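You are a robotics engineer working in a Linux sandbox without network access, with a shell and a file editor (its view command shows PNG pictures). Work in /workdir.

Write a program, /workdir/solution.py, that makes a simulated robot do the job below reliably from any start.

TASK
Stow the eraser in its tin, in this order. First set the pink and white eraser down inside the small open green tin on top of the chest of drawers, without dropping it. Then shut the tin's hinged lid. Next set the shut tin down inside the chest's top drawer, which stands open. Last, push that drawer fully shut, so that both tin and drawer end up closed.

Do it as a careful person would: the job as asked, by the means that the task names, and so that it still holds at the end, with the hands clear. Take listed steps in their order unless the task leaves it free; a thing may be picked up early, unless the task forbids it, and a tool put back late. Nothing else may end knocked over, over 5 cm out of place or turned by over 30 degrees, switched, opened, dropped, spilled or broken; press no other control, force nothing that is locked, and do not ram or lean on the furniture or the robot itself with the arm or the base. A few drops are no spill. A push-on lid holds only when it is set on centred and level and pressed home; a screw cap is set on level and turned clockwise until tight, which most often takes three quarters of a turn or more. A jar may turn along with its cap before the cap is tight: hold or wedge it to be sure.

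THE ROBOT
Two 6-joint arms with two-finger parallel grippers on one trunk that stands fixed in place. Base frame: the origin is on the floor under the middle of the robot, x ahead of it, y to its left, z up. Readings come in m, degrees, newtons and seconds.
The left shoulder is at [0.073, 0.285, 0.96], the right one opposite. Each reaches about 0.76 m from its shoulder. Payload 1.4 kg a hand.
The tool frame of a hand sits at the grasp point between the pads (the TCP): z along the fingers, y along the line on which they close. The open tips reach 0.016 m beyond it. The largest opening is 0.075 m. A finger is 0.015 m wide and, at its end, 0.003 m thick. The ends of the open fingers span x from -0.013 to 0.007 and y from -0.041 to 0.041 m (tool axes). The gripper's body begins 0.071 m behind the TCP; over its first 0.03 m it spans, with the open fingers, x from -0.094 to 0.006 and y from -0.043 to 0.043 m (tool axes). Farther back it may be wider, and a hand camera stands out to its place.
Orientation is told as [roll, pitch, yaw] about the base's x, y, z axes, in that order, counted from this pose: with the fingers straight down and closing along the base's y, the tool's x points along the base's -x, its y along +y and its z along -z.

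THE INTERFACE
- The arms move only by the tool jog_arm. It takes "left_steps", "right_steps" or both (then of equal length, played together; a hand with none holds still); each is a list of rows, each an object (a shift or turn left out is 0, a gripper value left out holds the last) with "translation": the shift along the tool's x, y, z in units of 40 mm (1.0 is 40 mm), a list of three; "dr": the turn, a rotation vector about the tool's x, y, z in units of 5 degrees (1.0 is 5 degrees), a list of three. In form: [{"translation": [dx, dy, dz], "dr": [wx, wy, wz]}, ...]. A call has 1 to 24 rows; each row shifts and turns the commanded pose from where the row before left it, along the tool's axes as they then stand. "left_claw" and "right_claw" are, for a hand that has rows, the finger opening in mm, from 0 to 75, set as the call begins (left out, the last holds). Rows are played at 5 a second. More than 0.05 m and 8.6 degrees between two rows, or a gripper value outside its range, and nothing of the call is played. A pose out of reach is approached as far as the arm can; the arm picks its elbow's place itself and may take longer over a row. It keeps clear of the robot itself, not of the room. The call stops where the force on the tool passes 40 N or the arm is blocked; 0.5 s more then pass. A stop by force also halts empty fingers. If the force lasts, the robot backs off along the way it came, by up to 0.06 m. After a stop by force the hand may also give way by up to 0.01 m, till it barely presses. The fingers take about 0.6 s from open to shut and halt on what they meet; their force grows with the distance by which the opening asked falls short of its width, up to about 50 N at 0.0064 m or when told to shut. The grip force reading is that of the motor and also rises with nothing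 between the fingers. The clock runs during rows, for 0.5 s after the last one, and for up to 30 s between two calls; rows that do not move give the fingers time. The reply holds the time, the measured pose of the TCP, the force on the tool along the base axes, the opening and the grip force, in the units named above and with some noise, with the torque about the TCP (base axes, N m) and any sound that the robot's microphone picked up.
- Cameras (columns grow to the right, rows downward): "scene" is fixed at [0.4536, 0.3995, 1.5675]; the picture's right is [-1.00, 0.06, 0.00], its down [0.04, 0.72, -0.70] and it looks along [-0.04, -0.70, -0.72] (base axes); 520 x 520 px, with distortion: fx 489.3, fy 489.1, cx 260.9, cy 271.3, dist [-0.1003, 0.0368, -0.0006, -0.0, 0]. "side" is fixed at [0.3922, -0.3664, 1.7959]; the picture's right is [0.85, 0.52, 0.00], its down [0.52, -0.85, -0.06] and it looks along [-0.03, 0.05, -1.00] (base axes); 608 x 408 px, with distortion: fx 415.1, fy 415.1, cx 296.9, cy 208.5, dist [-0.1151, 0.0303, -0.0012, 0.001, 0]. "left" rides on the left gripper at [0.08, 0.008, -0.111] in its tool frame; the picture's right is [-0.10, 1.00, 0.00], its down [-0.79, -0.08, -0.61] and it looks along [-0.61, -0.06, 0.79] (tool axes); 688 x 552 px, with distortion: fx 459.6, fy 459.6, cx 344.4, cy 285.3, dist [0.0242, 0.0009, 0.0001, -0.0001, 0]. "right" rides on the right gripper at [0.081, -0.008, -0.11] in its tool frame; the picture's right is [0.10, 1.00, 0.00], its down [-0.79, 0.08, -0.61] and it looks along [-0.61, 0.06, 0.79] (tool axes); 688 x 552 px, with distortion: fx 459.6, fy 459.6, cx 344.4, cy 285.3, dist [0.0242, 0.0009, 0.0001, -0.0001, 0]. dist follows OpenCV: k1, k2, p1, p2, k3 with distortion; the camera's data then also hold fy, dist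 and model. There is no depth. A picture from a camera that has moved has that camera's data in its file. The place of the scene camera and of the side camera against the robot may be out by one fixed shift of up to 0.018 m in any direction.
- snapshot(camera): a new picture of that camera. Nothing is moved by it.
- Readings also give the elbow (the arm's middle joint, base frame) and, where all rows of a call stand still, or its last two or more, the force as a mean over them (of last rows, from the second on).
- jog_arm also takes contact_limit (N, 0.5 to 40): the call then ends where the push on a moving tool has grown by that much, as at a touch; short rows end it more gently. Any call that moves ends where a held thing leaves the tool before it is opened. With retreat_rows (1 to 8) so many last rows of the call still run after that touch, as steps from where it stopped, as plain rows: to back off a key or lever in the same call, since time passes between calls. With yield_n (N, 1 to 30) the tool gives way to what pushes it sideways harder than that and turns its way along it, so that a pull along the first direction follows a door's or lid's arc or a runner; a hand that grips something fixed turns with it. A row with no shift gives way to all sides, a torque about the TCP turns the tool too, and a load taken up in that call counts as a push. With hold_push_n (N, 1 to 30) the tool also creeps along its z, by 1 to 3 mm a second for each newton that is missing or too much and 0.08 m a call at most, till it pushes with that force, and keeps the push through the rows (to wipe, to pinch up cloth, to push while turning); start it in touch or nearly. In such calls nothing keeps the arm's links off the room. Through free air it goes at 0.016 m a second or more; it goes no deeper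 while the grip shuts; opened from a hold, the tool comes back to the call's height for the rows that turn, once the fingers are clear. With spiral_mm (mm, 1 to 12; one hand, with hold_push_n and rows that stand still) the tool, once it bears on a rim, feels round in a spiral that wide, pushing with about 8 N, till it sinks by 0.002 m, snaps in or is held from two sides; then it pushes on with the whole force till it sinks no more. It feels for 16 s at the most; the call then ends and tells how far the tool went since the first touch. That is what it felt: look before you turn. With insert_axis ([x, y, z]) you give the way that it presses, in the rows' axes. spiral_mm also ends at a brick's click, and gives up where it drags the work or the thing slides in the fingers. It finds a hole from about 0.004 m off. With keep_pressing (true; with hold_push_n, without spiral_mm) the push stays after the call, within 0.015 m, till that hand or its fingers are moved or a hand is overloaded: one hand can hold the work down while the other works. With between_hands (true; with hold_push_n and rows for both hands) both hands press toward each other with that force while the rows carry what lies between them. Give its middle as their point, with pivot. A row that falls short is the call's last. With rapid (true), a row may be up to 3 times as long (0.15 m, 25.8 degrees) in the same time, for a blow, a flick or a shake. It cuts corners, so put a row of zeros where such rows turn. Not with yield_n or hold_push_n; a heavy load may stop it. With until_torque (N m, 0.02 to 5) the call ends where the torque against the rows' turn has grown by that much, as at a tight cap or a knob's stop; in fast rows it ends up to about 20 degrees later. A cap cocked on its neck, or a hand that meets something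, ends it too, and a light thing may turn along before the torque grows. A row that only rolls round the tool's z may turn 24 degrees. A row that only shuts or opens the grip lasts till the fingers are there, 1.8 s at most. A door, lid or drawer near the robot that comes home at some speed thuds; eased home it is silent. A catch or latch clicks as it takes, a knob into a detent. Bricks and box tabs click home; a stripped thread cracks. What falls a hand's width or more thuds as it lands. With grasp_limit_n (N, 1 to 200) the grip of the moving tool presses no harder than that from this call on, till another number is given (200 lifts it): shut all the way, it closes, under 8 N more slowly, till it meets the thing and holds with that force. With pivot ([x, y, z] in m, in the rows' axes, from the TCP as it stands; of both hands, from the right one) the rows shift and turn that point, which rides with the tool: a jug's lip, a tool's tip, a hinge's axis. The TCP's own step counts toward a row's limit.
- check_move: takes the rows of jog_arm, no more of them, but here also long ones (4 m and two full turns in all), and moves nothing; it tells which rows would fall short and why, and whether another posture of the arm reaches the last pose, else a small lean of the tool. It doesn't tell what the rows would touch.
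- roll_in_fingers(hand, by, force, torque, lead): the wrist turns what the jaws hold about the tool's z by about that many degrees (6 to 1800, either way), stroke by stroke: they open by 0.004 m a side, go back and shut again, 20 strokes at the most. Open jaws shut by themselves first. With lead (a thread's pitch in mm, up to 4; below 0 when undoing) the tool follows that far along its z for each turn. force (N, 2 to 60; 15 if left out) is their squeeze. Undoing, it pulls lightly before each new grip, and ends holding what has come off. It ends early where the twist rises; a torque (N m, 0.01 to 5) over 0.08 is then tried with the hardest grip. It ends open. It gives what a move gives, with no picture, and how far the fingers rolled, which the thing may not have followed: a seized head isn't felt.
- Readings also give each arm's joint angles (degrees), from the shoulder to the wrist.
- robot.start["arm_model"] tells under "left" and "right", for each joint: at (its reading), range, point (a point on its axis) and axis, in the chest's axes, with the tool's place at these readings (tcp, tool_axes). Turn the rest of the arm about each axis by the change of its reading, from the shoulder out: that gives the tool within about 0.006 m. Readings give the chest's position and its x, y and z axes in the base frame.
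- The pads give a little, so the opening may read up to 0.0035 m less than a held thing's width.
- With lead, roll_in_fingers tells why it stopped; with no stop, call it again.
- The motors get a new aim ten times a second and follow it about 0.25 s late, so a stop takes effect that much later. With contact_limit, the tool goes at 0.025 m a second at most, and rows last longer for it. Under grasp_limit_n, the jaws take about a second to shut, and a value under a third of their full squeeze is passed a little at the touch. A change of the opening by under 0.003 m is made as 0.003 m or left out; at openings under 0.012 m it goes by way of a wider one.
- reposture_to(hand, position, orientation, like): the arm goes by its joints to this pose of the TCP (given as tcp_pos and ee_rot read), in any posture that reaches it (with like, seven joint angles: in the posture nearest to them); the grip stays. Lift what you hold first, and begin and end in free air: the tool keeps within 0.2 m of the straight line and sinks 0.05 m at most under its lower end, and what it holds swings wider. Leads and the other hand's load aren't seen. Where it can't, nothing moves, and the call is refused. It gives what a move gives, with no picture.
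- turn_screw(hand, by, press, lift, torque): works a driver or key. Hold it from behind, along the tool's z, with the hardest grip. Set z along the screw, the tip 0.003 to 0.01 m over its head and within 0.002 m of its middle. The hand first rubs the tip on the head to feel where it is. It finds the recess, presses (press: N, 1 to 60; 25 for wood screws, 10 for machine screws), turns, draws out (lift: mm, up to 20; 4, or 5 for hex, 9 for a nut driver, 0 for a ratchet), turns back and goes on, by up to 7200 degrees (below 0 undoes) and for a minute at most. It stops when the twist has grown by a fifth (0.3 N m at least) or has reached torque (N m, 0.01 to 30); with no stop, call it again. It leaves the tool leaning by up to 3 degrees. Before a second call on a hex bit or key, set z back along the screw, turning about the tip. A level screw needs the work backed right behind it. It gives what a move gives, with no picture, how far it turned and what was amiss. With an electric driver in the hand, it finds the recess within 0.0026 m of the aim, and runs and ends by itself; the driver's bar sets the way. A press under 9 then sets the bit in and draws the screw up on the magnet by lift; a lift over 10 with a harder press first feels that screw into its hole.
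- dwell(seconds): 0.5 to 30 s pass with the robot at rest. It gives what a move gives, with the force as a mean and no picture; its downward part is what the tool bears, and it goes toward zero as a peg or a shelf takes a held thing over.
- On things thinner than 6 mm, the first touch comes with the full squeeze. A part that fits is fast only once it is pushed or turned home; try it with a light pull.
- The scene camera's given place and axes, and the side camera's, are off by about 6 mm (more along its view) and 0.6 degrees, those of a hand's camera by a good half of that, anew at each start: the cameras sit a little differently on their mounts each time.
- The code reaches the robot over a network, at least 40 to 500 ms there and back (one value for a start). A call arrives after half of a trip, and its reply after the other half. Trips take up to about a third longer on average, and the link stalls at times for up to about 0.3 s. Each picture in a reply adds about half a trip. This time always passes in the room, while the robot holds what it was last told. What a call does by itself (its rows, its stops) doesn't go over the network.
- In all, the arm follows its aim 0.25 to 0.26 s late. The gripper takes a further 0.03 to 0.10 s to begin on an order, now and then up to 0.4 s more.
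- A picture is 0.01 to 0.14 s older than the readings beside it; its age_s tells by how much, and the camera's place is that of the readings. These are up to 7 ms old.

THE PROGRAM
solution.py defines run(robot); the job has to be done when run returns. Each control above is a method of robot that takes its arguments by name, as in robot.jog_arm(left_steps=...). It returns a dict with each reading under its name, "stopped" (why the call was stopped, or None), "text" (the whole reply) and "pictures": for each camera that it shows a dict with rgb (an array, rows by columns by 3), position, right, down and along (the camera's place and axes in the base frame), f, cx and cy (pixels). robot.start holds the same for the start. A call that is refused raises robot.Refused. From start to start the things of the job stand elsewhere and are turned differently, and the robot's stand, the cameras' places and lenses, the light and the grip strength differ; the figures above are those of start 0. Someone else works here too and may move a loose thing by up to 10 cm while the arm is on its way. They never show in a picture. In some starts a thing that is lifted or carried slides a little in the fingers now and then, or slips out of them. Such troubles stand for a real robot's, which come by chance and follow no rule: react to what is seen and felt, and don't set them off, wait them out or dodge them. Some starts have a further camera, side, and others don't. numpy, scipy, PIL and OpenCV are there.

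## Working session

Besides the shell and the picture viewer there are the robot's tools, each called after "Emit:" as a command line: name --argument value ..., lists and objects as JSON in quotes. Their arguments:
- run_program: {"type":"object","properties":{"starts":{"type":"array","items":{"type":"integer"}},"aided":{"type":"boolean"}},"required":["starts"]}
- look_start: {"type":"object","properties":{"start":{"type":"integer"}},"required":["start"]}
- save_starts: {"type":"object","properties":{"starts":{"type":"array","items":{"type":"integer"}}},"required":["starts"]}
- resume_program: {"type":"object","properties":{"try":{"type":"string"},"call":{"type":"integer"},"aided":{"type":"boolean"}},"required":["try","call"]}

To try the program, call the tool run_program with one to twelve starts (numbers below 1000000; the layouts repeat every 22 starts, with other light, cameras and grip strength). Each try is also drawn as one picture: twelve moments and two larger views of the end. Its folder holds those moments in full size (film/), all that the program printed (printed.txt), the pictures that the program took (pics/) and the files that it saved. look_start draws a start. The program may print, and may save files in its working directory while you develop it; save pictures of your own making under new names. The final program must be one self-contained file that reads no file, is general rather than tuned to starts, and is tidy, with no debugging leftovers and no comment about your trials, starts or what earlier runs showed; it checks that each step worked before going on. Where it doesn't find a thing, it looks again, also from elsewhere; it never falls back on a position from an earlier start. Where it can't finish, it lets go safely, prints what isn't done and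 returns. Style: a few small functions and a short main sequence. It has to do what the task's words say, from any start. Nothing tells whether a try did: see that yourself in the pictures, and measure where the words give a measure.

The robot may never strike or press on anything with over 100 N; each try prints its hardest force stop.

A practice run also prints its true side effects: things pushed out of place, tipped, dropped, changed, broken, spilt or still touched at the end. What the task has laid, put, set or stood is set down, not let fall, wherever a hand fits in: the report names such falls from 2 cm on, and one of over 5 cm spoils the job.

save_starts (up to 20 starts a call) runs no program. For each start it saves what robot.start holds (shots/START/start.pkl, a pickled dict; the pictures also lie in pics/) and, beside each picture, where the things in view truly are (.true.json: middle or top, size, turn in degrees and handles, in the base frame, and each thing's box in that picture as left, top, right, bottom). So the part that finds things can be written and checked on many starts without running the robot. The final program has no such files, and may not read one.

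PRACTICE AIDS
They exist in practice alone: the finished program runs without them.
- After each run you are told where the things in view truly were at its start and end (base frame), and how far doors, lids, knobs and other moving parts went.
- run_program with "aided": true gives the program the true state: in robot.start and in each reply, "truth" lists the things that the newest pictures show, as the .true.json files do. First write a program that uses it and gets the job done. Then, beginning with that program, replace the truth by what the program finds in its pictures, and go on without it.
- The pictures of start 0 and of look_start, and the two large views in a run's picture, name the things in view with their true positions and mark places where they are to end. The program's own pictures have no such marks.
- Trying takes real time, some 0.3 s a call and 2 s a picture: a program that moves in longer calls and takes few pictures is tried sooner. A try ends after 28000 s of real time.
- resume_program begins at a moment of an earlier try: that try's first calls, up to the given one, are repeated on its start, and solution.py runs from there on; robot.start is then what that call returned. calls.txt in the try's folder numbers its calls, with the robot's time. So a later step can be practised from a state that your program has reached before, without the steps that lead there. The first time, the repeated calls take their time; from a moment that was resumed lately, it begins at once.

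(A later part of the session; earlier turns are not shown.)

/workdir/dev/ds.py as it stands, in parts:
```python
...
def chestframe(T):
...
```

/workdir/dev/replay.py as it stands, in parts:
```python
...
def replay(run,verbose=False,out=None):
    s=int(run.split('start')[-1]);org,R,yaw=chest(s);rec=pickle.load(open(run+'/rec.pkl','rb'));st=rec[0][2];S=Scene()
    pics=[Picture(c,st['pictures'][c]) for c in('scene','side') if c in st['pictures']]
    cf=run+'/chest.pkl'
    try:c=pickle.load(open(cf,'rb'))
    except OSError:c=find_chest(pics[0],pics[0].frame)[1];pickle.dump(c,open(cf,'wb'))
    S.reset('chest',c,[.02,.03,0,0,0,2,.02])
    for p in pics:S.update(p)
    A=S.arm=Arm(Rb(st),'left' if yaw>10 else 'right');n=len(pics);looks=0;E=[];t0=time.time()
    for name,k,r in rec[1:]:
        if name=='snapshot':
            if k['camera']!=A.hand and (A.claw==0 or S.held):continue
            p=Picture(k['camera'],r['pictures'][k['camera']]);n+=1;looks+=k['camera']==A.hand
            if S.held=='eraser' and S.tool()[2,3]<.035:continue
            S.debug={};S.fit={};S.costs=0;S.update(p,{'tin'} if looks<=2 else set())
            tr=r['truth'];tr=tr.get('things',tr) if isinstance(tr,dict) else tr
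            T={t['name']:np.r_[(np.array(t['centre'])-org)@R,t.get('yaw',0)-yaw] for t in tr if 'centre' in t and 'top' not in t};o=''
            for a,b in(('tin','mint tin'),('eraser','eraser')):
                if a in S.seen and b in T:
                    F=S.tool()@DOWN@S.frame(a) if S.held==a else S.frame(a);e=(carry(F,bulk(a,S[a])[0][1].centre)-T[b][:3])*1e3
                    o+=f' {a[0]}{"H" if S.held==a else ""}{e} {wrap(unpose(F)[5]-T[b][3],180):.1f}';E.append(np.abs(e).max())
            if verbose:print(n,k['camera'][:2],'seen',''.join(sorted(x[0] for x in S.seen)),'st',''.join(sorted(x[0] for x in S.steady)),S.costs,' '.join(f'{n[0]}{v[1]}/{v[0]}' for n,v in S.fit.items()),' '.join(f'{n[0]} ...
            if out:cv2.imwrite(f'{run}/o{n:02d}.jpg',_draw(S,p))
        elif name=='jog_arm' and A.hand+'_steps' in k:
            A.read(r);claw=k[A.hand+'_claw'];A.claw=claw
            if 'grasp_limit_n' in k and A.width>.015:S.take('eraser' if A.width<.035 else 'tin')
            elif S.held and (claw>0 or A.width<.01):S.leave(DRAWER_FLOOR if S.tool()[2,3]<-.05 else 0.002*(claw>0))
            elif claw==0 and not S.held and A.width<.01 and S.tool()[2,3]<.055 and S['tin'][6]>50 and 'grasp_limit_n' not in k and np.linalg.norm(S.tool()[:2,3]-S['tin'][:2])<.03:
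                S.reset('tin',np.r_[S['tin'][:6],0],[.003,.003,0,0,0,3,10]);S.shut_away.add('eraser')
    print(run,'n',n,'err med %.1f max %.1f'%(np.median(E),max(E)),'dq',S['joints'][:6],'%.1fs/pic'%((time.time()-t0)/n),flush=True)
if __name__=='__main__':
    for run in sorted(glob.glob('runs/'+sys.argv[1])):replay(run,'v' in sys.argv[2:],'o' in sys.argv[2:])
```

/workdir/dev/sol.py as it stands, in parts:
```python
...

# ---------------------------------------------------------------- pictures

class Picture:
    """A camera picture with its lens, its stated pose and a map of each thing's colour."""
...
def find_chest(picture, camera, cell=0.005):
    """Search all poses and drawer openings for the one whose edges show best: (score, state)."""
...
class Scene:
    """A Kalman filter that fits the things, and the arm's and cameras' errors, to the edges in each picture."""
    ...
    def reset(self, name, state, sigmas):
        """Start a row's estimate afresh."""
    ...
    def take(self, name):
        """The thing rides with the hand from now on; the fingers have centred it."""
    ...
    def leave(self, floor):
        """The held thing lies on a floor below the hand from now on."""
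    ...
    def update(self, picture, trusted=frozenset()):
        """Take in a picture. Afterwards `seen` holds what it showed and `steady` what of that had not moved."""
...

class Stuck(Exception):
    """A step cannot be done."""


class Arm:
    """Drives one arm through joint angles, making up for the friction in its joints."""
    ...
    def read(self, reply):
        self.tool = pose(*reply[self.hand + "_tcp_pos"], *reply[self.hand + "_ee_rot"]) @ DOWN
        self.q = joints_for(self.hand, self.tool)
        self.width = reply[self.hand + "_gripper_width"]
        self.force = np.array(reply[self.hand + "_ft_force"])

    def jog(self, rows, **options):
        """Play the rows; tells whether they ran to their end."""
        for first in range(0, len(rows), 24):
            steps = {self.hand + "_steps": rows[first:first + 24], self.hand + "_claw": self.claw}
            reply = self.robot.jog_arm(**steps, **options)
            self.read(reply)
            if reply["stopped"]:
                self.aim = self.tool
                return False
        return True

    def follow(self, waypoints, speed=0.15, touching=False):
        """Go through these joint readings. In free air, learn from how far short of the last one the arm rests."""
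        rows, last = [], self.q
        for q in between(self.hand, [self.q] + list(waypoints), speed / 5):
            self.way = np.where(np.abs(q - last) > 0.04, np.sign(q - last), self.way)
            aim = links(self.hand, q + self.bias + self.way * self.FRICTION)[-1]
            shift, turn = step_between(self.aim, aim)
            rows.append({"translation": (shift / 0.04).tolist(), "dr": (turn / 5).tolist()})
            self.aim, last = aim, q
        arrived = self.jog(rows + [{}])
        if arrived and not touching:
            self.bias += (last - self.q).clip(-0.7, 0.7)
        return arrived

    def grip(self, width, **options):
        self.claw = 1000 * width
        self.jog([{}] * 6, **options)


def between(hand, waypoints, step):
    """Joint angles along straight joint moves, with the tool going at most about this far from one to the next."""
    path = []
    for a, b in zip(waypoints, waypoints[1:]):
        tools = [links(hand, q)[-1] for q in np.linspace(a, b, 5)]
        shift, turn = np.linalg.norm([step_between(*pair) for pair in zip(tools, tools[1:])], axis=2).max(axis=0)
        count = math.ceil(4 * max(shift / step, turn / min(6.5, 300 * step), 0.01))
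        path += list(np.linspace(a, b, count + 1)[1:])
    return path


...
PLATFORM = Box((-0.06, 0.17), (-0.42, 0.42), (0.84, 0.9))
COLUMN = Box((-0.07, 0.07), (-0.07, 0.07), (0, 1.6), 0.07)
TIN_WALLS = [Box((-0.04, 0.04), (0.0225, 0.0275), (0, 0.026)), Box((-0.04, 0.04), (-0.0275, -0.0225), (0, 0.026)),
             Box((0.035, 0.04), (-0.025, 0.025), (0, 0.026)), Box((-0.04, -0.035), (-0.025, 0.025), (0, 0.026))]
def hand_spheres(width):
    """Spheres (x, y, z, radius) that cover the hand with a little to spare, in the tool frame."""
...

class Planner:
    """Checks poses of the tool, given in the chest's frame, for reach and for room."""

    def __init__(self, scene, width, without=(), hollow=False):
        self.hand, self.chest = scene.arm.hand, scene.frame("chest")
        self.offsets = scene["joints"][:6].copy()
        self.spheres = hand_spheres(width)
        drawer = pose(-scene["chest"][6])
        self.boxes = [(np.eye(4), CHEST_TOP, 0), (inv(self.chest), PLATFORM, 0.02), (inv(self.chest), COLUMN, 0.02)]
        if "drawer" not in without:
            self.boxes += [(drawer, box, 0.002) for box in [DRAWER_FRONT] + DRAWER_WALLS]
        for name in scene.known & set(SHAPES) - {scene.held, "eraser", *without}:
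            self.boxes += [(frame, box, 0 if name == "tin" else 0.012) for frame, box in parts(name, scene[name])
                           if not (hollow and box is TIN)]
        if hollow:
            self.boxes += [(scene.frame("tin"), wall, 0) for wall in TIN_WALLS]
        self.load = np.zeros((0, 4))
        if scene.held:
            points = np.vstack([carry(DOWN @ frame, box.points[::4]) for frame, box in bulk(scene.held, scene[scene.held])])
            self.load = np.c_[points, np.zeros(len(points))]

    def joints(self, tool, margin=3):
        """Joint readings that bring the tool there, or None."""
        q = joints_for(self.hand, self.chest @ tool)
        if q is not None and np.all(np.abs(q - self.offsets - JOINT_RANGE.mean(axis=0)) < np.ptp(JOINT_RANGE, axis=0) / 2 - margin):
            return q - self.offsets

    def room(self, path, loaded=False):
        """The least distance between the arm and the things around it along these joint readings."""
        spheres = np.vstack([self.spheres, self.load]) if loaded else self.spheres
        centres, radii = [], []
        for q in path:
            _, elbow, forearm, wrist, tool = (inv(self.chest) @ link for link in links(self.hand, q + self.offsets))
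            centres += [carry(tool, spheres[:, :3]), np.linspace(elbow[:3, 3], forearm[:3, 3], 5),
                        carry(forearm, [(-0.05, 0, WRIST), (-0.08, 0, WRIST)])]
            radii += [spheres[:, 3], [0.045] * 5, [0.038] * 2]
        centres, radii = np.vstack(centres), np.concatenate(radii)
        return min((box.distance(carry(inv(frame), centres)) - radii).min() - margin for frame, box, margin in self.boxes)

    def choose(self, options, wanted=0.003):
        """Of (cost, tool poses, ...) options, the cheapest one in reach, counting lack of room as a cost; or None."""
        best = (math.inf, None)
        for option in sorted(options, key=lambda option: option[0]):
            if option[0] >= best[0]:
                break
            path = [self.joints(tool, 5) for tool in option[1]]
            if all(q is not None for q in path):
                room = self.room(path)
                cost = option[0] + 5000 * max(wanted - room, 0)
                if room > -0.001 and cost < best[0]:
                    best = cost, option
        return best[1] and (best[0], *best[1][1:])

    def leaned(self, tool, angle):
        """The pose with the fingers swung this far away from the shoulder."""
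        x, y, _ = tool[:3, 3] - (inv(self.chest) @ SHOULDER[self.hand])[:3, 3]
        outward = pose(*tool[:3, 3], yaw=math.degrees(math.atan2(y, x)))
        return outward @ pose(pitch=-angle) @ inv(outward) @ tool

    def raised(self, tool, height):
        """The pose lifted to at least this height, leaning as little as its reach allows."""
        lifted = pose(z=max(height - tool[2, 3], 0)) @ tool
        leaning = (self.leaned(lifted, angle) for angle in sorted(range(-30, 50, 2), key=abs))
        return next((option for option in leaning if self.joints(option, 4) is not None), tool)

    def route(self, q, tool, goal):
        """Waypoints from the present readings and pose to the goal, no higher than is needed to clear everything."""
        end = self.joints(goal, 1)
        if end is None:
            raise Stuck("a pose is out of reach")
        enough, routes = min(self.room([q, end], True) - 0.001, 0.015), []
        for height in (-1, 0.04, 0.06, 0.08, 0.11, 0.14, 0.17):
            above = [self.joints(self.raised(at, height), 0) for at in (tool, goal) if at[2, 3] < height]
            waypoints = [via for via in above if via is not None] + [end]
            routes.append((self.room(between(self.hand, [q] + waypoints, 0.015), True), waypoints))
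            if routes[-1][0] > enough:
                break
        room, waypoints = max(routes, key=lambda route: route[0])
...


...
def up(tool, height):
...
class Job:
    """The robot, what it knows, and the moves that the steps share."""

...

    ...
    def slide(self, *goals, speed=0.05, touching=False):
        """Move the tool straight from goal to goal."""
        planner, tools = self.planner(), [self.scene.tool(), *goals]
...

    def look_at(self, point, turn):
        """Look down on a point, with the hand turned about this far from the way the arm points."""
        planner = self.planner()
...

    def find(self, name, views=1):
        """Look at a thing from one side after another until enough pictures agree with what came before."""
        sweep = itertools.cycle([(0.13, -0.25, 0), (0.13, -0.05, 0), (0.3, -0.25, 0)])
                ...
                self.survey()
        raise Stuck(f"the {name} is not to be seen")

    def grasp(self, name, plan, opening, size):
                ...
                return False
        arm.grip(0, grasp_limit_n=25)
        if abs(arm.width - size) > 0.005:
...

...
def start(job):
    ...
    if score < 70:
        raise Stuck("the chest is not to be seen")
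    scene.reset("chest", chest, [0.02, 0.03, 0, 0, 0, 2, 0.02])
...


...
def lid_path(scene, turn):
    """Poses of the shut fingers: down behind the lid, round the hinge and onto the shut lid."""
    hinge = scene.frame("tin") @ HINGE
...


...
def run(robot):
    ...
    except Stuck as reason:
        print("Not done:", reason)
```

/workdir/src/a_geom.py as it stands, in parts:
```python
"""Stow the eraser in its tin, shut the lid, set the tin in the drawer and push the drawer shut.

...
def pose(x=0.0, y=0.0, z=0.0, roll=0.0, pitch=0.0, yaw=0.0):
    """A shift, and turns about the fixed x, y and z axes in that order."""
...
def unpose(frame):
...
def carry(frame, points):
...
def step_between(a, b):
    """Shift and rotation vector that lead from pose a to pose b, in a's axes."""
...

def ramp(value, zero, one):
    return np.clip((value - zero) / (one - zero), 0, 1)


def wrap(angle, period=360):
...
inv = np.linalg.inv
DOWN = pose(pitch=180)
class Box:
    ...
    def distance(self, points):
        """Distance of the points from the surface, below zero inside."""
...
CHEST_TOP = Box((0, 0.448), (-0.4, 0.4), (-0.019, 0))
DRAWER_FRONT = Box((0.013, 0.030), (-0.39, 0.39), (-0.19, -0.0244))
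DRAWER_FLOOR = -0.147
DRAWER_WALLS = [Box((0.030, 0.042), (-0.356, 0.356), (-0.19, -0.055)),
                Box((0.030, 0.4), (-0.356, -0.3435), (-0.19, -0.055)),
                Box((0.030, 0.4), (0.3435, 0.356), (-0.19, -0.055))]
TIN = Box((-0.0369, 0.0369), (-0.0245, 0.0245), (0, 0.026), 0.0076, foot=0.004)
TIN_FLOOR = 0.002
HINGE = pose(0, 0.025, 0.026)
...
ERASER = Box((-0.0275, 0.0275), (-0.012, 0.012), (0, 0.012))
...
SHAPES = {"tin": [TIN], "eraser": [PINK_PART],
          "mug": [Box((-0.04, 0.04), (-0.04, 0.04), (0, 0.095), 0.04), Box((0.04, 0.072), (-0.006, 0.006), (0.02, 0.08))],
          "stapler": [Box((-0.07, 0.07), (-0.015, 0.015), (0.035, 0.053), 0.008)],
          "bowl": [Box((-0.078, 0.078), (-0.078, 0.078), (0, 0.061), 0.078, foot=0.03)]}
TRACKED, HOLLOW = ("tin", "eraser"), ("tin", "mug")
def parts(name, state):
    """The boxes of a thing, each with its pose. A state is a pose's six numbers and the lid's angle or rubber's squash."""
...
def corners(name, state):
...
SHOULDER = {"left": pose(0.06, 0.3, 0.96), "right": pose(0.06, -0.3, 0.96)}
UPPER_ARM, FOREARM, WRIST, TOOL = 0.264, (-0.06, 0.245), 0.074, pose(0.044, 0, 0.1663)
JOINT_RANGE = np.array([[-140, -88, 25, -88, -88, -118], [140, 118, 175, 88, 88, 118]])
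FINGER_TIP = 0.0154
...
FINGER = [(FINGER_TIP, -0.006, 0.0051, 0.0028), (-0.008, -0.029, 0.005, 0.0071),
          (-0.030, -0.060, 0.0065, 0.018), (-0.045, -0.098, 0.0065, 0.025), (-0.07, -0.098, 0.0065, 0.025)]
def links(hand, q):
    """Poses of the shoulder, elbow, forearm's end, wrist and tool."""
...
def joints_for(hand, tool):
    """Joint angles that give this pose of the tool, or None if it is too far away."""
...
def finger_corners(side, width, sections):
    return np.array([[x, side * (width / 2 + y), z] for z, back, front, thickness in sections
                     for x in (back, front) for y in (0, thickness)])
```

```bash
cd /workdir; python - <<'E'
p='src/e_arm.py'; s=open(p).read()
s=s.replace('''class Stuck(Exception):
    """A step cannot be done."""''','''class Trouble(Exception):
    """Something went otherwise than planned."""''').replace('raise Stuck','raise Trouble')
old=s[s.index("    def jog(self"):s.index("def between(")]
s=s.replace(old,'''    def jog(self, rows, **options):
        """Play the rows; tells why they were stopped, if they were."""
        for first in range(0, len(rows), 24):
            steps = {self.hand + "_steps": rows[first:first + 24], self.hand + "_claw": self.claw}
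            reply = self.robot.jog_arm(**steps, **options)
            self.read(reply)
            if reply["stopped"]:
                self.aim = self.tool
                return reply["stopped"]
        return None

    def follow(self, waypoints, speed=0.15, touching=False, **options):
        """Go through these joint readings. In free air, learn from how far short of the last one the arm rests."""
        rows, last = [], self.q
        for q in between(self.hand, [self.q, *waypoints], speed / 5):
            self.way = np.where(np.abs(q - last) > 0.04, np.sign(q - last), self.way)
            aim = links(self.hand, q + self.bias + self.way * self.FRICTION)[-1]
            shift, turn = step_between(self.aim, aim)
            rows.append({"translation": (shift / 0.04).tolist(), "dr": (turn / 5).tolist()})
            self.aim, last = aim, q
        stopped = self.jog(rows + [{}], **options)
        if not stopped and not touching:
            if np.abs(last - self.q).max() > 5:
                self.aim = self.tool
                return "the arm fell short of its aim"
            self.bias += (last - self.q).clip(-0.7, 0.7)
        return stopped

    def grip(self, width, **options):
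        if self.claw != 1000 * width:
            self.claw = 1000 * width
            self.jog([{}] * 6, **options)


''')
old=s[s.index("class Planner:"):]
s=s.replace(old,'''class Planner:
    """Checks poses of the tool, given in the chest's frame, for reach and for room."""

    def __init__(self, scene, width, without=None, opening=None):
        self.hand, self.chest, self.tool = scene.arm.hand, scene.frame("chest"), scene.tool()
        self.offsets = scene["joints"][:6].copy()
        self.shoulder = (inv(self.chest) @ SHOULDER[self.hand])[:3, 3]
        self.spheres = hand_spheres(width)
        drawer = pose(-scene["chest"][6] if opening is None else -opening)
        self.boxes = [(np.eye(4), CHEST_TOP, 0), (inv(self.chest), PLATFORM, 0.02), (inv(self.chest), COLUMN, 0.02)]
        self.boxes += [(drawer, box, 0.001) for box in [DRAWER_FRONT, *DRAWER_WALLS]]
        for name in scene.known & set(SHAPES) - {scene.held, without, "eraser"}:
            for frame, box in parts(name, scene[name]):
                self.boxes += [(frame, wall, 0 if name == "tin" else 0.012) for wall in (TIN_WALLS if box is TIN else [box])]
        load = carry(DOWN, corners(scene.held, scene[scene.held])[::3]) if scene.held else np.zeros((0, 3))
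        self.load = np.c_[load, np.zeros(len(load))]

    def joints(self, tool, margin):
        """Joint readings that bring the tool there and stay this far inside their ranges, or None."""
        q = joints_for(self.hand, self.chest @ tool)
        if q is None or np.any(np.abs(q - self.offsets - JOINT_RANGE.mean(axis=0)) > np.ptp(JOINT_RANGE, axis=0) / 2 - margin):
            return None
        return q - self.offsets

    def room(self, path, loaded=False):
        """The least distance between the arm and the things around it along these joint readings."""
        spheres = np.vstack([self.spheres, self.load]) if loaded else self.spheres
        centres, radii = [], []
        for q in path:
            _, elbow, forearm, _, tool = inv(self.chest) @ links(self.hand, q + self.offsets)
            centres += [carry(tool, spheres[:, :3]), np.linspace(elbow[:3, 3], forearm[:3, 3], 5),
                        carry(forearm, [(-0.05, 0, WRIST), (-0.08, 0, WRIST)])]
            radii += [spheres[:, 3], [0.045] * 5, [0.038] * 2]
        centres, radii = np.vstack(centres), np.concatenate(radii)
        return min((box.distance(carry(inv(frame), centres)) - radii).min() - margin for frame, box, margin in self.boxes)

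    def choose(self, options, path_of, wanted):
        """Of (cost, ...) options, the cheapest whose path is in reach and has room: (cost, first pose of that path)."""
        best = (math.inf, None)
        for cost, *details in sorted(options, key=lambda option: option[0]):
            if cost >= best[0]:
                break
            tools = path_of(*details)
            path = list(itertools.takewhile(lambda q: q is not None, (self.joints(tool, 4) for tool in tools)))
            if len(path) == len(tools):
                room = self.room(path)
                cost += 5000 * max(wanted - room, 0) + min(np.linalg.norm(step_between(self.tool, tools[0])[1]), 20) / 8
                if room > -0.001 and cost < best[0]:
                    best = cost, tools[0]
        return best

    def bearing(self, point):
        x, y = point[:2] - self.shoulder[:2]
        return math.degrees(math.atan2(y, x))

    def leaned(self, tool, angle):
        """The pose with the fingers swung this far away from the shoulder."""
        outward = pose(*tool[:3, 3], yaw=self.bearing(tool[:3, 3]))
        return outward @ pose(pitch=-angle) @ inv(outward) @ tool

    def raised(self, tool, height):
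        """The pose lifted to at least this height, leaning as little as its reach allows."""
        leaning = (self.leaned(up(tool, max(height - tool[2, 3], 0)), angle) for angle in sorted(range(-30, 50), key=abs))
        return next((option for option in leaning if self.joints(option, 3) is not None), tool)

    def straight(self, start, goal):
        """Waypoints that keep the tool on the straight line, unless it has to turn far."""
        shift, turn = step_between(start, goal)
        count = math.ceil(np.linalg.norm(shift) / 0.025 + 1e-6) if np.linalg.norm(turn) < 45 else 1
        waypoints = []
        for share in np.linspace(0, 1, count + 1)[1:]:
            step = pose(*share * shift)
            step[:3, :3] = cv2.Rodrigues(np.radians(share * turn))[0]
            waypoints.append(self.joints(start @ step, 0))
        if waypoints[-1] is None:
            raise Trouble("a pose is out of reach")
        return [q for q in waypoints if q is not None]

    def route(self, q, goal):
        """Waypoints from the present readings to the goal, no higher than is needed to clear everything."""
        routes = [self.straight(self.tool, goal)]
        enough = min(self.room([q, routes[0][-1]], True) - 0.002, 0.015)
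        rooms = [self.room(between(self.hand, [q, *routes[0]], 0.008), True)]
        for height in (0.04, 0.06, 0.08, 0.11, 0.14, 0.17):
            if rooms[-1] > enough:
                break
            start, end = self.raised(self.tool, height), self.raised(goal, height)
            routes.append(self.straight(self.tool, start) + self.straight(start, end)[-1:] + self.straight(end, goal))
            rooms.append(self.room(between(self.hand, [q, *routes[-1]], 0.008), True))
        if max(rooms) < min(enough, 0) - 0.003:
            raise Trouble("the way is blocked")
        return routes[np.argmax(rooms)]
''')
open(p,'w').write(s)
p='src/a_geom.py'; s=open(p).read()
s=s.replace('''def ramp(''','''def up(frame, height):
    return pose(z=height) @ frame


def ramp(''')
s=s.replace('''                     for x in (back, front) for y in (0, thickness)])
''','''                     for x in (back, front) for y in (0, thickness)])


def fingertips(width):
    return np.vstack([finger_corners(side, width, FINGER[:2]) for side in (-1, 1)])
''')
open(p,'w').write(s)
E
cat > src/f_plans.py <<'E'


# ---------------------------------------------------------------- where to grip, set down and push

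# For each thing: its body, and how far above its underside the fingertips take it.
BODY, TIP_HEIGHT = {"eraser": ERASER, "tin": TIN}, {"eraser": 0.003, "tin": 0.008}
PLAY = 0.0075
DETOUR = 100


def floor_under(point):
    return 0 if point[0] > 0 else DRAWER_FLOOR


def span(name, in_hand):
    """The size of a thing between the fingers, given its pose in the tool frame."""
    return 2 * BODY[name].half[np.abs(in_hand[1, :3]).argmax()]


def resting(name, in_hand, frame):
    """The tool holding a thing at a frame, lifted till neither the thing nor a fingertip is lower than that frame."""
    tool = frame @ inv(in_hand)
    points = np.vstack([carry(in_hand, BODY[name].points), fingertips(span(name, in_hand) + PLAY) + [0, 0, 0.001]])
    return up(tool, frame[2, 3] - carry(tool, points)[:, 2].min())


def place_in_tin(scene, name, in_hand):
    """The best pose of the tool for setting a thing down in the tin: (cost, pose or None)."""
    def path_of(yaw, pitch, roll, aside):
        tool = resting(name, in_hand, scene.frame("tin") @ pose(0, -aside, TIN_FLOOR, yaw=yaw) @ pose(roll=roll, pitch=pitch))
        return [tool, up(tool, 0.035)]

    options = [(2 * abs(pitch) + abs(roll) + 500 * aside, yaw, pitch, roll, aside) for yaw in (0, 180)
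               for pitch in range(-15, 16, 5) for roll in range(-24, 25, 4) for aside in (0, 0.003)]
    return Planner(scene, span(name, in_hand) + 0.004).choose(options, path_of, 0.002)


def place_in_drawer(scene, name, in_hand):
    """The same for the middle of the gap between the drawer's front wall and the chest's top."""
    def path_of(y, yaw, pitch, roll):
        tool = resting(name, in_hand, pose(gap, y, DRAWER_FLOOR, yaw=yaw) @ pose(roll=roll, pitch=pitch))
        return [up(tool, height) for height in (0, 0.03, 0.06, 0.11, 0.16)]

    gap = (DRAWER_WALLS[0].points[:, 0].max() - scene["chest"][6]) / 2
    options = [(20 * abs(y + 0.12) + 2 * abs(pitch) + 2 * abs(roll), y, yaw, pitch, roll) for y in np.arange(-0.25, 0.01, 0.05)
               for yaw in (90, -90) for pitch in range(-12, 13, 4) for roll in range(-8, 9, 4)]
    return Planner(scene, span(name, in_hand) + PLAY, without=name).choose(options, path_of, 0.004)


def place_on_top(scene, name, in_hand):
    """The same for a free spot on the chest's top where the thing is easy to pick up again."""
    def path_of(x, y, yaw):
        tool = resting(name, in_hand, pose(x, y, yaw=yaw))
        return [tool, up(tool, 0.03)]

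    planner, options = Planner(scene, span(name, in_hand) + PLAY), []
    others = [scene[other][:2] for other in scene.known & set(SHAPES) - scene.shut_away - {name}]
    for x, y, yaw in itertools.product(np.arange(0.05, 0.3, 0.03), np.arange(-0.35, -0.1, 0.03), range(0, 360, 20)):
        if all(math.dist(other, (x, y)) > 0.105 for other in others):
            far = max(math.dist(planner.shoulder[:2], (x, y)) - 0.42, 0)
            askew = abs(wrap(yaw - planner.bearing(np.array([x, y])), 180))
            options.append((200 * far + askew / 6 + 50 * math.dist(planner.tool[:2, 3], (x, y)), x, y, yaw))
    return planner.choose(options, path_of, 0.002)


def grip_on(name, yaw, pitch, roll):
    """The tool across a thing, in that thing's frame, with the pads a little behind its middle."""
    turn = pose(yaw=yaw) @ pose(roll=roll) @ pose(pitch=pitch) @ DOWN
    lowest = carry(turn, fingertips(open_width(name, inv(turn))))[:, 2].min()
    x, y, _ = carry(turn, (-0.006, 0, FINGER_TIP - 0.006))
    return pose(-x, -y, TIP_HEIGHT[name] - lowest) @ turn


def open_width(name, in_hand):
    return min(span(name, in_hand) + 0.022, 0.075)


def plan_grip(scene, name, place):
    """The best grip from which a thing can be set down in its place; else one for fetching it nearer first."""
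    def path_of(*angles):
        tool = scene.frame(name) @ grip_on(name, *angles)
        return [tool, up(tool, 0.03)]

    def choose(options, yaw):
        return Planner(scene, open_width(name, pose(yaw=yaw))).choose(options, path_of, 0.003)

    plans = [(math.inf, None)]
    for pitch in sorted(range(-45, 46, 5), key=abs):
        cost, tool = choose([(abs(pitch) / 3 + 1.5 * abs(roll), yaw, pitch, roll) for yaw in (0, 180) for roll in range(-16, 17, 4)], 0)
        if cost < min(plan[0] for plan in plans):
            plans.append((cost + place(scene, name, inv(tool) @ scene.frame(name))[0], tool))
    if min(plan[0] for plan in plans) > DETOUR:
        for side in (0, 90) if name == "eraser" else (0,):
            plans.append(choose([(DETOUR + abs(pitch) / 6 + abs(roll) + abs(skew), side + yaw + skew, pitch, roll)
                                 for yaw in (0, 180) for skew in range(-20, 21, 10)
                                 for pitch in range(-60, 61, 6) for roll in range(-30, 31, 6)], side))
    return min(plans, key=lambda plan: plan[0])


def lid_path(scene, tool):
    """Poses of the shut fingers, turned like this tool: from behind the lid, round the hinge and onto the shut lid."""
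    turn = pose(*-tool[:3, 3]) @ tool
    tips = [(0, 0.036, 0.034)] + [(0, 0.04 * math.cos(a), 0.04 * math.sin(a)) for a in np.radians(np.linspace(60, 168, 10))]
    return [pose(*tip) @ turn @ pose(z=-FINGER_TIP) for tip in carry(scene.frame("tin") @ HINGE, tips)]


def plan_lid(scene):
    """The best pose of the shut fingers behind the open lid."""
    def path_of(yaw, lean):
        path = lid_path(scene, planner.leaned(scene.frame("tin") @ pose(yaw=yaw) @ DOWN, lean))
        q = planner.joints(path[0], 0)
        return path + [up(path[0], 0.03)] if q is not None and planner.room([q]) > 0.003 else [pose(z=-9)]

    planner = Planner(scene, 0)
    options = [(lean + abs(wrap(yaw, 180)) / 6, yaw, lean) for yaw in range(0, 360, 15) for lean in range(0, 61, 5)]
    return Planner(scene, 0, without="tin").choose(options, path_of, 0.003)


def drawer_face(opening):
    return DRAWER_FRONT.points[:, 0].min() - opening


def pushing(opening, y, spin, tilt):
    """The tool with its shut fingertips against the drawer's front, when the drawer stands this far open."""
    turn = pose(pitch=-tilt) @ pose(yaw=spin) @ DOWN
    tips = carry(turn, fingertips(0))
    return pose(drawer_face(opening) - tips[:, 0].max(), y, -0.07 - tips[:, 2].min()) @ turn


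def plan_push(scene):
    """Poses from a little before the drawer's front to where it is shut, each leaning as near to 50 degrees as it may."""
    openings = np.linspace(scene["chest"][6] + 0.025, 0, 6)
    planners = [Planner(scene, 0, opening=opening - 0.007) for opening in openings]
    best = (math.inf, None)
    for y, spin in itertools.product((0, -0.06, 0.06, -0.12, 0.12), range(0, 360, 30)):
        cost, path = 150 * abs(y), []
        for opening, planner in zip(openings, planners):
            if cost < best[0]:
                extra, tool = planner.choose([(abs(tilt - 50) / 5, tilt) for tilt in range(10, 81, 10)],
                                             lambda tilt: [pushing(opening - ahead, y, spin, tilt) for ahead in (0, 0.001)], 0.004)
                cost, path = cost + extra, path + [tool]
        if cost < best[0]:
            best = cost, path
    return best
E
rm src/f_job.py; cat > src/g_job.py <<'E'


# ---------------------------------------------------------------- looking, picking up and setting down

HOVER = 0.13
SIDES = (0, 70, -70, 35, -35, 90, -90, 0, 60, -60)
SEARCH = [(0.13, -0.25), (0.13, -0.05), (-0.05, -0.15), (0.3, -0.25), (-0.05, 0.05)]


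def feasible(plan, what):
    """The pose of a plan, if there is one."""
    if plan[1] is None:
        raise Trouble(f"the arm finds no way {what}")
    return plan[1]


class Job:
    """The robot, what it knows, and the moves that the steps share."""

    def __init__(self, robot):
        self.robot, self.scene, self.arm = robot, Scene(), None
        self.fixed = [camera for camera in ("scene", "side") if camera in robot.start["pictures"]]
        self.good_views, self.held_width = 0, 0

    def picture(self, camera):
        return Picture(camera, self.robot.snapshot(camera=camera)["pictures"][camera])

    def survey(self):
        """Look through the fixed cameras; tells what they show unmoved."""
        steady, moved = set(), set()
        for camera in self.fixed:
            self.scene.update(self.picture(camera))
            steady, moved = steady | self.scene.steady, moved | self.scene.seen - self.scene.steady
        return steady - moved

    def look(self):
        """Look through the hand's camera. Until the arm's errors are known, the fixed cameras vouch for the things."""
        for _ in range(3):
            picture = self.picture(self.arm.hand)
            trusted = self.survey() if self.good_views < 2 else set()
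            if self.good_views >= 2 or "tin" in trusted:
                break
        self.scene.update(picture, trusted)
        self.good_views += bool(self.scene.steady)

    def move(self, waypoints, speed, **options):
        """Follow the waypoints, and make sure that nothing was in the way and that nothing was lost."""
        scene, stopped = self.scene, self.arm.follow(waypoints, speed, **options)
        if scene.held and (self.arm.width < self.held_width - 0.008 or "left the tool" in str(stopped)):
            name = scene.held
            scene.leave(floor_under(scene.tool()[:3, 3]))
            raise Trouble(f"the {name} slipped out of the fingers")
        if stopped and not options.get("touching"):
            raise Trouble(stopped)

    def travel(self, goal):
        """Go to a pose by a free route, or as near to it in lean as the reach allows."""
        planner = Planner(self.scene, self.arm.width)
        self.move(planner.route(self.arm.q, planner.raised(goal, -1)), 0.1 if self.scene.held else 0.15)

    def slide(self, *goals, speed=0.05, **options):
        """Move the tool straight from goal to goal."""
        planner = Planner(self.scene, self.arm.width)
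        self.move([q for a, b in zip((planner.tool, *goals), goals) for q in planner.straight(a, b)], speed, **options)

    def rise(self, height=0.06):
        """Take the hand straight up to this height, if it is lower."""
        planner = Planner(self.scene, self.arm.width)
        if planner.tool[2, 3] < height - 0.01:
            self.slide(planner.raised(planner.tool, height), speed=0.08)

    def look_at(self, point, side):
        """Look down on a point, with the hand turned about this far from the way the arm points."""
        def path_of(extra, back, lean):
            tool = planner.leaned(pose(*point, HOVER, yaw=planner.bearing(point) + side + extra) @ pose(-back) @ DOWN, lean)
            return [pose(*tool[:2, 2] * HOVER / tool[2, 2]) @ tool]

        planner, point = Planner(self.scene, self.arm.width), np.array(point[:2])
        options = [(abs(extra) / 3 + 200 * abs(back) + abs(lean), extra, back, lean) for extra in range(-60, 61, 20)
                   for back in (-0.03, 0, 0.03, 0.07, 0.1) for lean in range(-18, 50, 6)]
        self.travel(feasible(planner.choose(options, path_of, 0.01), "to a good view"))
        self.look()

    def find(self, name, views=1):
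        """Look at a thing from one side after another until enough pictures agree with what came before."""
        scene, search = self.scene, itertools.cycle(SEARCH)
        for side in SIDES:
            self.look_at(scene[name] if name in scene.known else next(search), side)
            views -= name in scene.steady
            if views == 0:
                return
            if name not in scene.seen:
                scene.known.discard(name)
                self.survey()
        raise Trouble(f"the {name} is not to be seen")

    def approach(self, plan, heights, landmark):
        """Come down in stages over the planned pose, looking and planning anew at each until the plan stays the same."""
        goal = plan()
        for height in heights:
            for _ in range(3):
                self.travel(up(goal, height))
                self.look()
                if landmark not in self.scene.seen:
                    raise Trouble(f"the {landmark} is not where it was")
                last, goal = goal, plan()
                shift, turn = np.linalg.norm(step_between(last, goal), axis=1)
                if shift < 0.006 and turn < 7:
                    break
            else:
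                raise Trouble(f"the {landmark} does not keep still")
        return goal

    def pick_up(self, name, place):
        """Grip a thing in a way that suits its place, and lift it a little."""
        def plan():
            tool = feasible(plan_grip(scene, name, place), f"to grip the {name}")
            arm.grip(open_width(name, inv(tool) @ scene.frame(name)))
            return tool

        scene, arm = self.scene, self.arm
        goal = self.approach(plan, (0.07, 0.035), name)
        self.slide(up(goal, 0.008), speed=0.04)
        self.slide(goal, speed=0.03)
        arm.grip(0, grasp_limit_n=20)
        if not -0.005 < arm.width - span(name, inv(goal) @ scene.frame(name)) < 0.009:
            arm.grip(open_width(name, inv(goal) @ scene.frame(name)))
            raise Trouble(f"the fingers missed the {name}")
        scene.take(name)
        self.held_width = arm.width
        self.slide(up(goal, 0.025))
        self.look()

    def plan_place(self, place):
        return place(self.scene, self.scene.held, DOWN @ self.scene.frame(self.scene.held))

    def set_down(self, place, heights, landmark):
        """Lower the held thing until it rests in its place, let go and lift the fingers off it."""
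        scene, name = self.scene, self.scene.held
        goal = self.approach(lambda: feasible(self.plan_place(place), f"to set the {name} down"), heights, landmark)
        floor = carry(goal @ DOWN, corners(name, scene[name]))[:, 2].min()
        self.slide(up(goal, 0.025), speed=0.04)
        self.slide(up(goal, -0.002), speed=0.02, touching=True, contact_limit=10)
        if scene.tool()[2, 3] > goal[2, 3] + 0.007:
            raise Trouble(f"the {name} met something before its place")
        self.arm.grip(self.held_width + PLAY)
        scene.leave(floor)
        self.slide(up(goal, 0.035), speed=0.04)

    def put_aside(self):
        self.set_down(place_on_top, (0.035,), self.scene.held)


# ---------------------------------------------------------------- the steps; each tells whether it finds its work done

def get_ready(job):
    """Find the chest and the things on it, choose the nearer arm, swing the other aside and learn the arm's errors."""
    robot, scene = job.robot, job.scene
    if not job.arm:
        pictures = [job.picture(camera) for camera in job.fixed]
        fits = (find_chest(picture, picture.frame) for picture in pictures)
        chest = next((state for score, state in fits if score > 70), None)
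        if chest is None:
            raise Trouble("the chest is not to be seen")
        scene.reset("chest", chest, [0.02, 0.03, 0, 0, 0, 2, 0.02])
        for picture in pictures:
            scene.update(picture)
        places = carry(scene.frame("chest"), [scene[name][:3] if name in scene.known else (0.1, 0, 0) for name in TRACKED])
        hands = sorted(SHOULDER, key=lambda hand: np.linalg.norm(places - SHOULDER[hand][:3, 3], axis=1).max())
        job.arm = scene.arm = Arm(robot, hands[0])
        idle = Arm(robot, hands[1])
        if idle.q[0] * idle.tool[1, 3] < 0 or abs(idle.tool[1, 3]) < 0.25:
            idle.follow([idle.q * [0, 1, 1, 1, 1, 0]])
    job.find("tin", views=3)
    return True


def eraser_in_tin(scene):
    inside = carry(inv(scene.frame("tin")), corners("eraser", scene["eraser"]))
    return np.all(np.abs(inside[:, :2]) < TIN.half[:2] + 0.003)


def stow_eraser(job):
    scene = job.scene
    if not scene.held:
        job.arm.grip(0.046)
        job.find("eraser")
        if eraser_in_tin(scene):
            return "tin" in scene.seen
        job.pick_up("eraser", place_in_tin)
    elif "tin" not in scene.steady:
        job.find("tin")
    if job.plan_place(place_in_tin)[1] is None:
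        job.put_aside()
    else:
        job.set_down(place_in_tin, (0.07, 0.04), "tin")
    return False


def shut_lid(job):
    scene = job.scene
    if scene["tin"][6] < 10:
        job.arm.grip(0.071)
        job.find("tin", views=2)
        if scene["tin"][6] < 4:
            return True
    job.arm.grip(0)
    goal = job.approach(lambda: feasible(plan_lid(scene), "behind the lid"), (0.045,), "tin")
    path = lid_path(scene, goal)
    job.slide(path[0])
    job.slide(*path[1:-2], speed=0.04, touching=True)
    job.slide(*path[-2:], up(path[-1], -0.005), speed=0.012, touching=True)
    scene.reset("tin", np.r_[scene["tin"][:6], 0], [0.003, 0.003, 0, 0, 0, 3, 10])
    scene.shut_away.add("eraser")
    job.rise(0.09)
    return False


def stow_tin(job):
    scene = job.scene
    if not scene.held:
        if "tin" not in scene.steady:
            job.find("tin")
        if scene["tin"][2] < DRAWER_FLOOR / 2:
            return True
        job.pick_up("tin", place_in_drawer)
    if job.plan_place(place_in_drawer)[1] is None:
        job.put_aside()
    else:
        job.set_down(place_in_drawer, (0.17, 0.14), "chest")
        job.rise(0.02)
        job.look()
    return False


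def shut_drawer(job):
    """Push the front in with the fingertips until it gives no further; where they then stand tells if it is shut."""
    def opening():
        return drawer_face(0) - carry(scene.tool(), fingertips(0))[:, 0].max()

    scene = job.scene
    job.arm.grip(0)
    path = feasible(plan_push(scene), "to push the drawer")
    job.travel(path[0])
    job.slide(*path[1:-1], pose(-0.005) @ path[-1], speed=0.04, touching=True)
    for depth in np.arange(0, 0.03, 0.005):
        before = opening()
        job.slide(pose(depth) @ path[-1], speed=0.02, touching=True)
        if before - opening() < 0.002 and opening() + depth > 0.007:
            break
    left_open = opening()
    scene["chest"][6] = max(left_open, 0)
    job.slide(pose(-0.04) @ scene.tool())
    job.rise(0.05)
    return abs(left_open) < 0.007


# ---------------------------------------------------------------- main sequence

STEPS = [(get_ready, "find the things"), (stow_eraser, "set the eraser down in the tin"), (shut_lid, "shut the lid"),
         (stow_tin, "set the tin down in the drawer"), (shut_drawer, "push the drawer shut")]


def see_through(job, step, rounds=8):
    """Repeat a step until it finds its work done; after trouble, draw back and look round first."""
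    upset = False
    for _ in range(rounds):
        try:
            if upset and job.arm:
                job.rise()
                job.survey()
            upset = False
            if step(job):
                return True
        except (Trouble, job.robot.Refused) as trouble:
            print("Trying again:", trouble)
            upset = True
    return False


def let_go(job):
    """Set down what the hand holds and draw back."""
    if job.scene.held:
        job.put_aside()
    if job.arm:
        job.rise(HOVER)
    return True


def run(robot):
    job = Job(robot)
    for index, (step, _) in enumerate(STEPS):
        if not see_through(job, step):
            see_through(job, let_go, rounds=3)
            print("Not done:", ", ".join(words for _, words in STEPS[index:]))
            return
    print("Done: the eraser is in the shut tin, and the tin in the shut drawer.")
E
cat > dev/mock.py <<'E'
"""Kinematic stand-in: exercises the planning and the step logic without pictures."""
import sys,time,traceback; sys.path.insert(0,'dev')
import ds,sol; from sol import *
np.set_printoptions(precision=0,suppress=True,linewidth=200)
class Rb:
    class Refused(Exception):pass
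    def __init__(s,d):
        s.start=d;s.T={h:pose(*d[h+'_tcp_pos'],*d[h+'_ee_rot'])@DOWN for h in SHOULDER};s.w={h:.075 for h in SHOULDER};s.rows=0;s.ev=[];s.minroom=1
    def jog_arm(s,**k):
        h='left' if 'left_steps' in k else 'right';S=s.job.scene;r={'stopped':None}
        for row in k[h+'_steps']:
            st=pose(*np.array(row.get('translation',[0,0,0]))*.04);v=np.array(row.get('dr',[0.,0,0]))*5;st[:3,:3]=cv2.Rodrigues(np.radians(v))[0]
            if np.linalg.norm(st[:3,3])>.05 or np.linalg.norm(v)>8.6:s.ev.append('LONGROW')
            s.T[h]=s.T[h]@st;s.rows+=1
        T=s.T[h];s.w[h]=k[h+'_claw']/1e3
        if 'grasp_limit_n' in k:
            t=inv(S.frame('chest'))@T;n=min(('tin','eraser') if not S.shut_away else ('tin',),key=lambda n:np.linalg.norm(S[n][:3]-t[:3,3]));s.hw=span(n,inv(t)@S.frame(n));s.ev.append(f'{n[0]}{unpose(inv(S.frame(n))@t@DOWN)[3:]}')
        if k[h+'_claw']==0 and (S.held or 'grasp_limit_n' in k):s.w[h]=s.hw
        if S.held and k[h+'_claw']>0:s.ev.append(f'>{unpose(S.tool()@DOWN@S.frame(S.held))[:5]*[100,100,100,1,1]}')
        if s.job.arm and S.shut_away and not S.held and S['tin'][2]<-.1 and k[h+'_claw']==0:
            x=carry(inv(S.frame('chest'))@T,fingertips(0))
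            if x[:,2].min()<-.05 and x[:,0].max()>drawer_face(0):T=S.frame('chest')@pose(drawer_face(0)-x[:,0].max())@inv(S.frame('chest'))@T;s.push=unpose(inv(S.frame('chest'))@T@DOWN)*[100,100,100,1,1,1]
        u=unpose(T@DOWN);r.update({h+'_tcp_pos':u[:3],h+'_ee_rot':u[3:],h+'_gripper_width':s.w[h],h+'_ft_force':[0,0,0]});return r
def fake(self):
    S=self.scene;S.seen={'tin','eraser','chest'};S.steady={'tin','eraser'};self.robot.looks+=1;return S.steady
Job.look=Job.survey=fake;Arm.FRICTION=np.zeros(6)
def go(s,move=None,seed=0):
    d,T=ds.load(s);H,R=ds.chestframe(T);org=H+R@[.182,0,.8];yaw=np.degrees(np.arctan2(R[1,0],R[0,0]));rb=Rb(d);rb.looks=0;rb.push=''
    job=rb.job=Job(rb);S=job.scene;S.reset('chest',np.r_[org,0,0,yaw,.17],[]);job.arm=S.arm=Arm(rb,'left' if yaw>10 else 'right')
    for n,k in(('tin','mint tin'),('eraser','eraser')):S.reset(n,np.r_[((T[k]['centre']-org)@R)[:2],0,0,0,T[k]['yaw']-yaw,105*(n=='tin')],[])
    S.reset('mug',[.342,-.29,0,0,0,210,0],[]);S.reset('stapler',[.342,-.12,0,0,0,10,0],[]);S.reset('bowl',[.088,.315,0,0,0,10,0],[])
    if move:
        g=np.random.default_rng(seed+100*s);o=S[move].copy()
        for _ in range(99):
            a=g.uniform(0,7);S[move][:]=o+[*g.uniform(.06,.1)*np.array([np.cos(a),np.sin(a)]),0,0,0,g.uniform(-15,15),0];p=S[move][:2]
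            if .03<p[0] and -.37<p[1]<-.1 and all(math.dist(p,S[n][:2])>.085 for n in SHAPES if n!=move):break
    t=time.time();msgs=[];sol.print=lambda *a:msgs.append(' '.join(map(str,a)).replace('Trying again: ',''));J=sol.Job;sol.Job=lambda r:job
    try:sol.run(rb)
    except Exception:msgs.append(traceback.format_exc()[-500:])
    sol.Job=J
    print(s,f'{move} {p*100}' if move else '',f'{time.time()-t:.0f}s {rb.rows/5:.0f}s L{rb.looks}',*rb.ev,'push',rb.push,[m[:45] if 'File' not in m else m for m in dict.fromkeys(msgs) if not m.startswith('Done')] or '',flush=True)
if __name__=='__main__':
    for s in eval(sys.argv[1]):go(s,*sys.argv[2:3],*map(int,sys.argv[3:]))
E
cat src/[a-z]_*.py > dev/sol.py; export OMP_NUM_THREADS=1 OPENBLAS_NUM_THREADS=1; timeout 500 python dev/mock.py '(0,1,5,20)'
```

```text
0  10s 84s L19 e[  9. -25. 176.] >[ 20. -19.   0.   4.  -0.] t[-0. -5.  0.] >[ -6. -10. -15.   0.  -0.] push [ -0.  -0.  -6. -46.  23. 110.] 
1  14s 89s L19 e[ -0. -35.   0.] >[  4. -21.   0.  -4.  -0.] t[  -0.   -0. -180.] >[ -6. -10. -15.   0.  -0.] push [ -0.  -0.  -6. -50.   0.  90.] 
5  12s 86s L19 e[-0. -0.  0.] >[  3. -26.   0.  -4.   0.] t[ 0. -0. -0.] >[ -6.  -5. -15.  -0.   0.] push [ -0.   6.  -6. -46.  23. 110.] 
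20  24s 89s L19 e[ 0. -5.  0.] >[ 11. -18.   0.   0.   5.] t[-0.  0.  0.] >[ -6. -10. -15.   0.   0.] push [ -0.  -0.  -6. -50.   0.  90.] 
```

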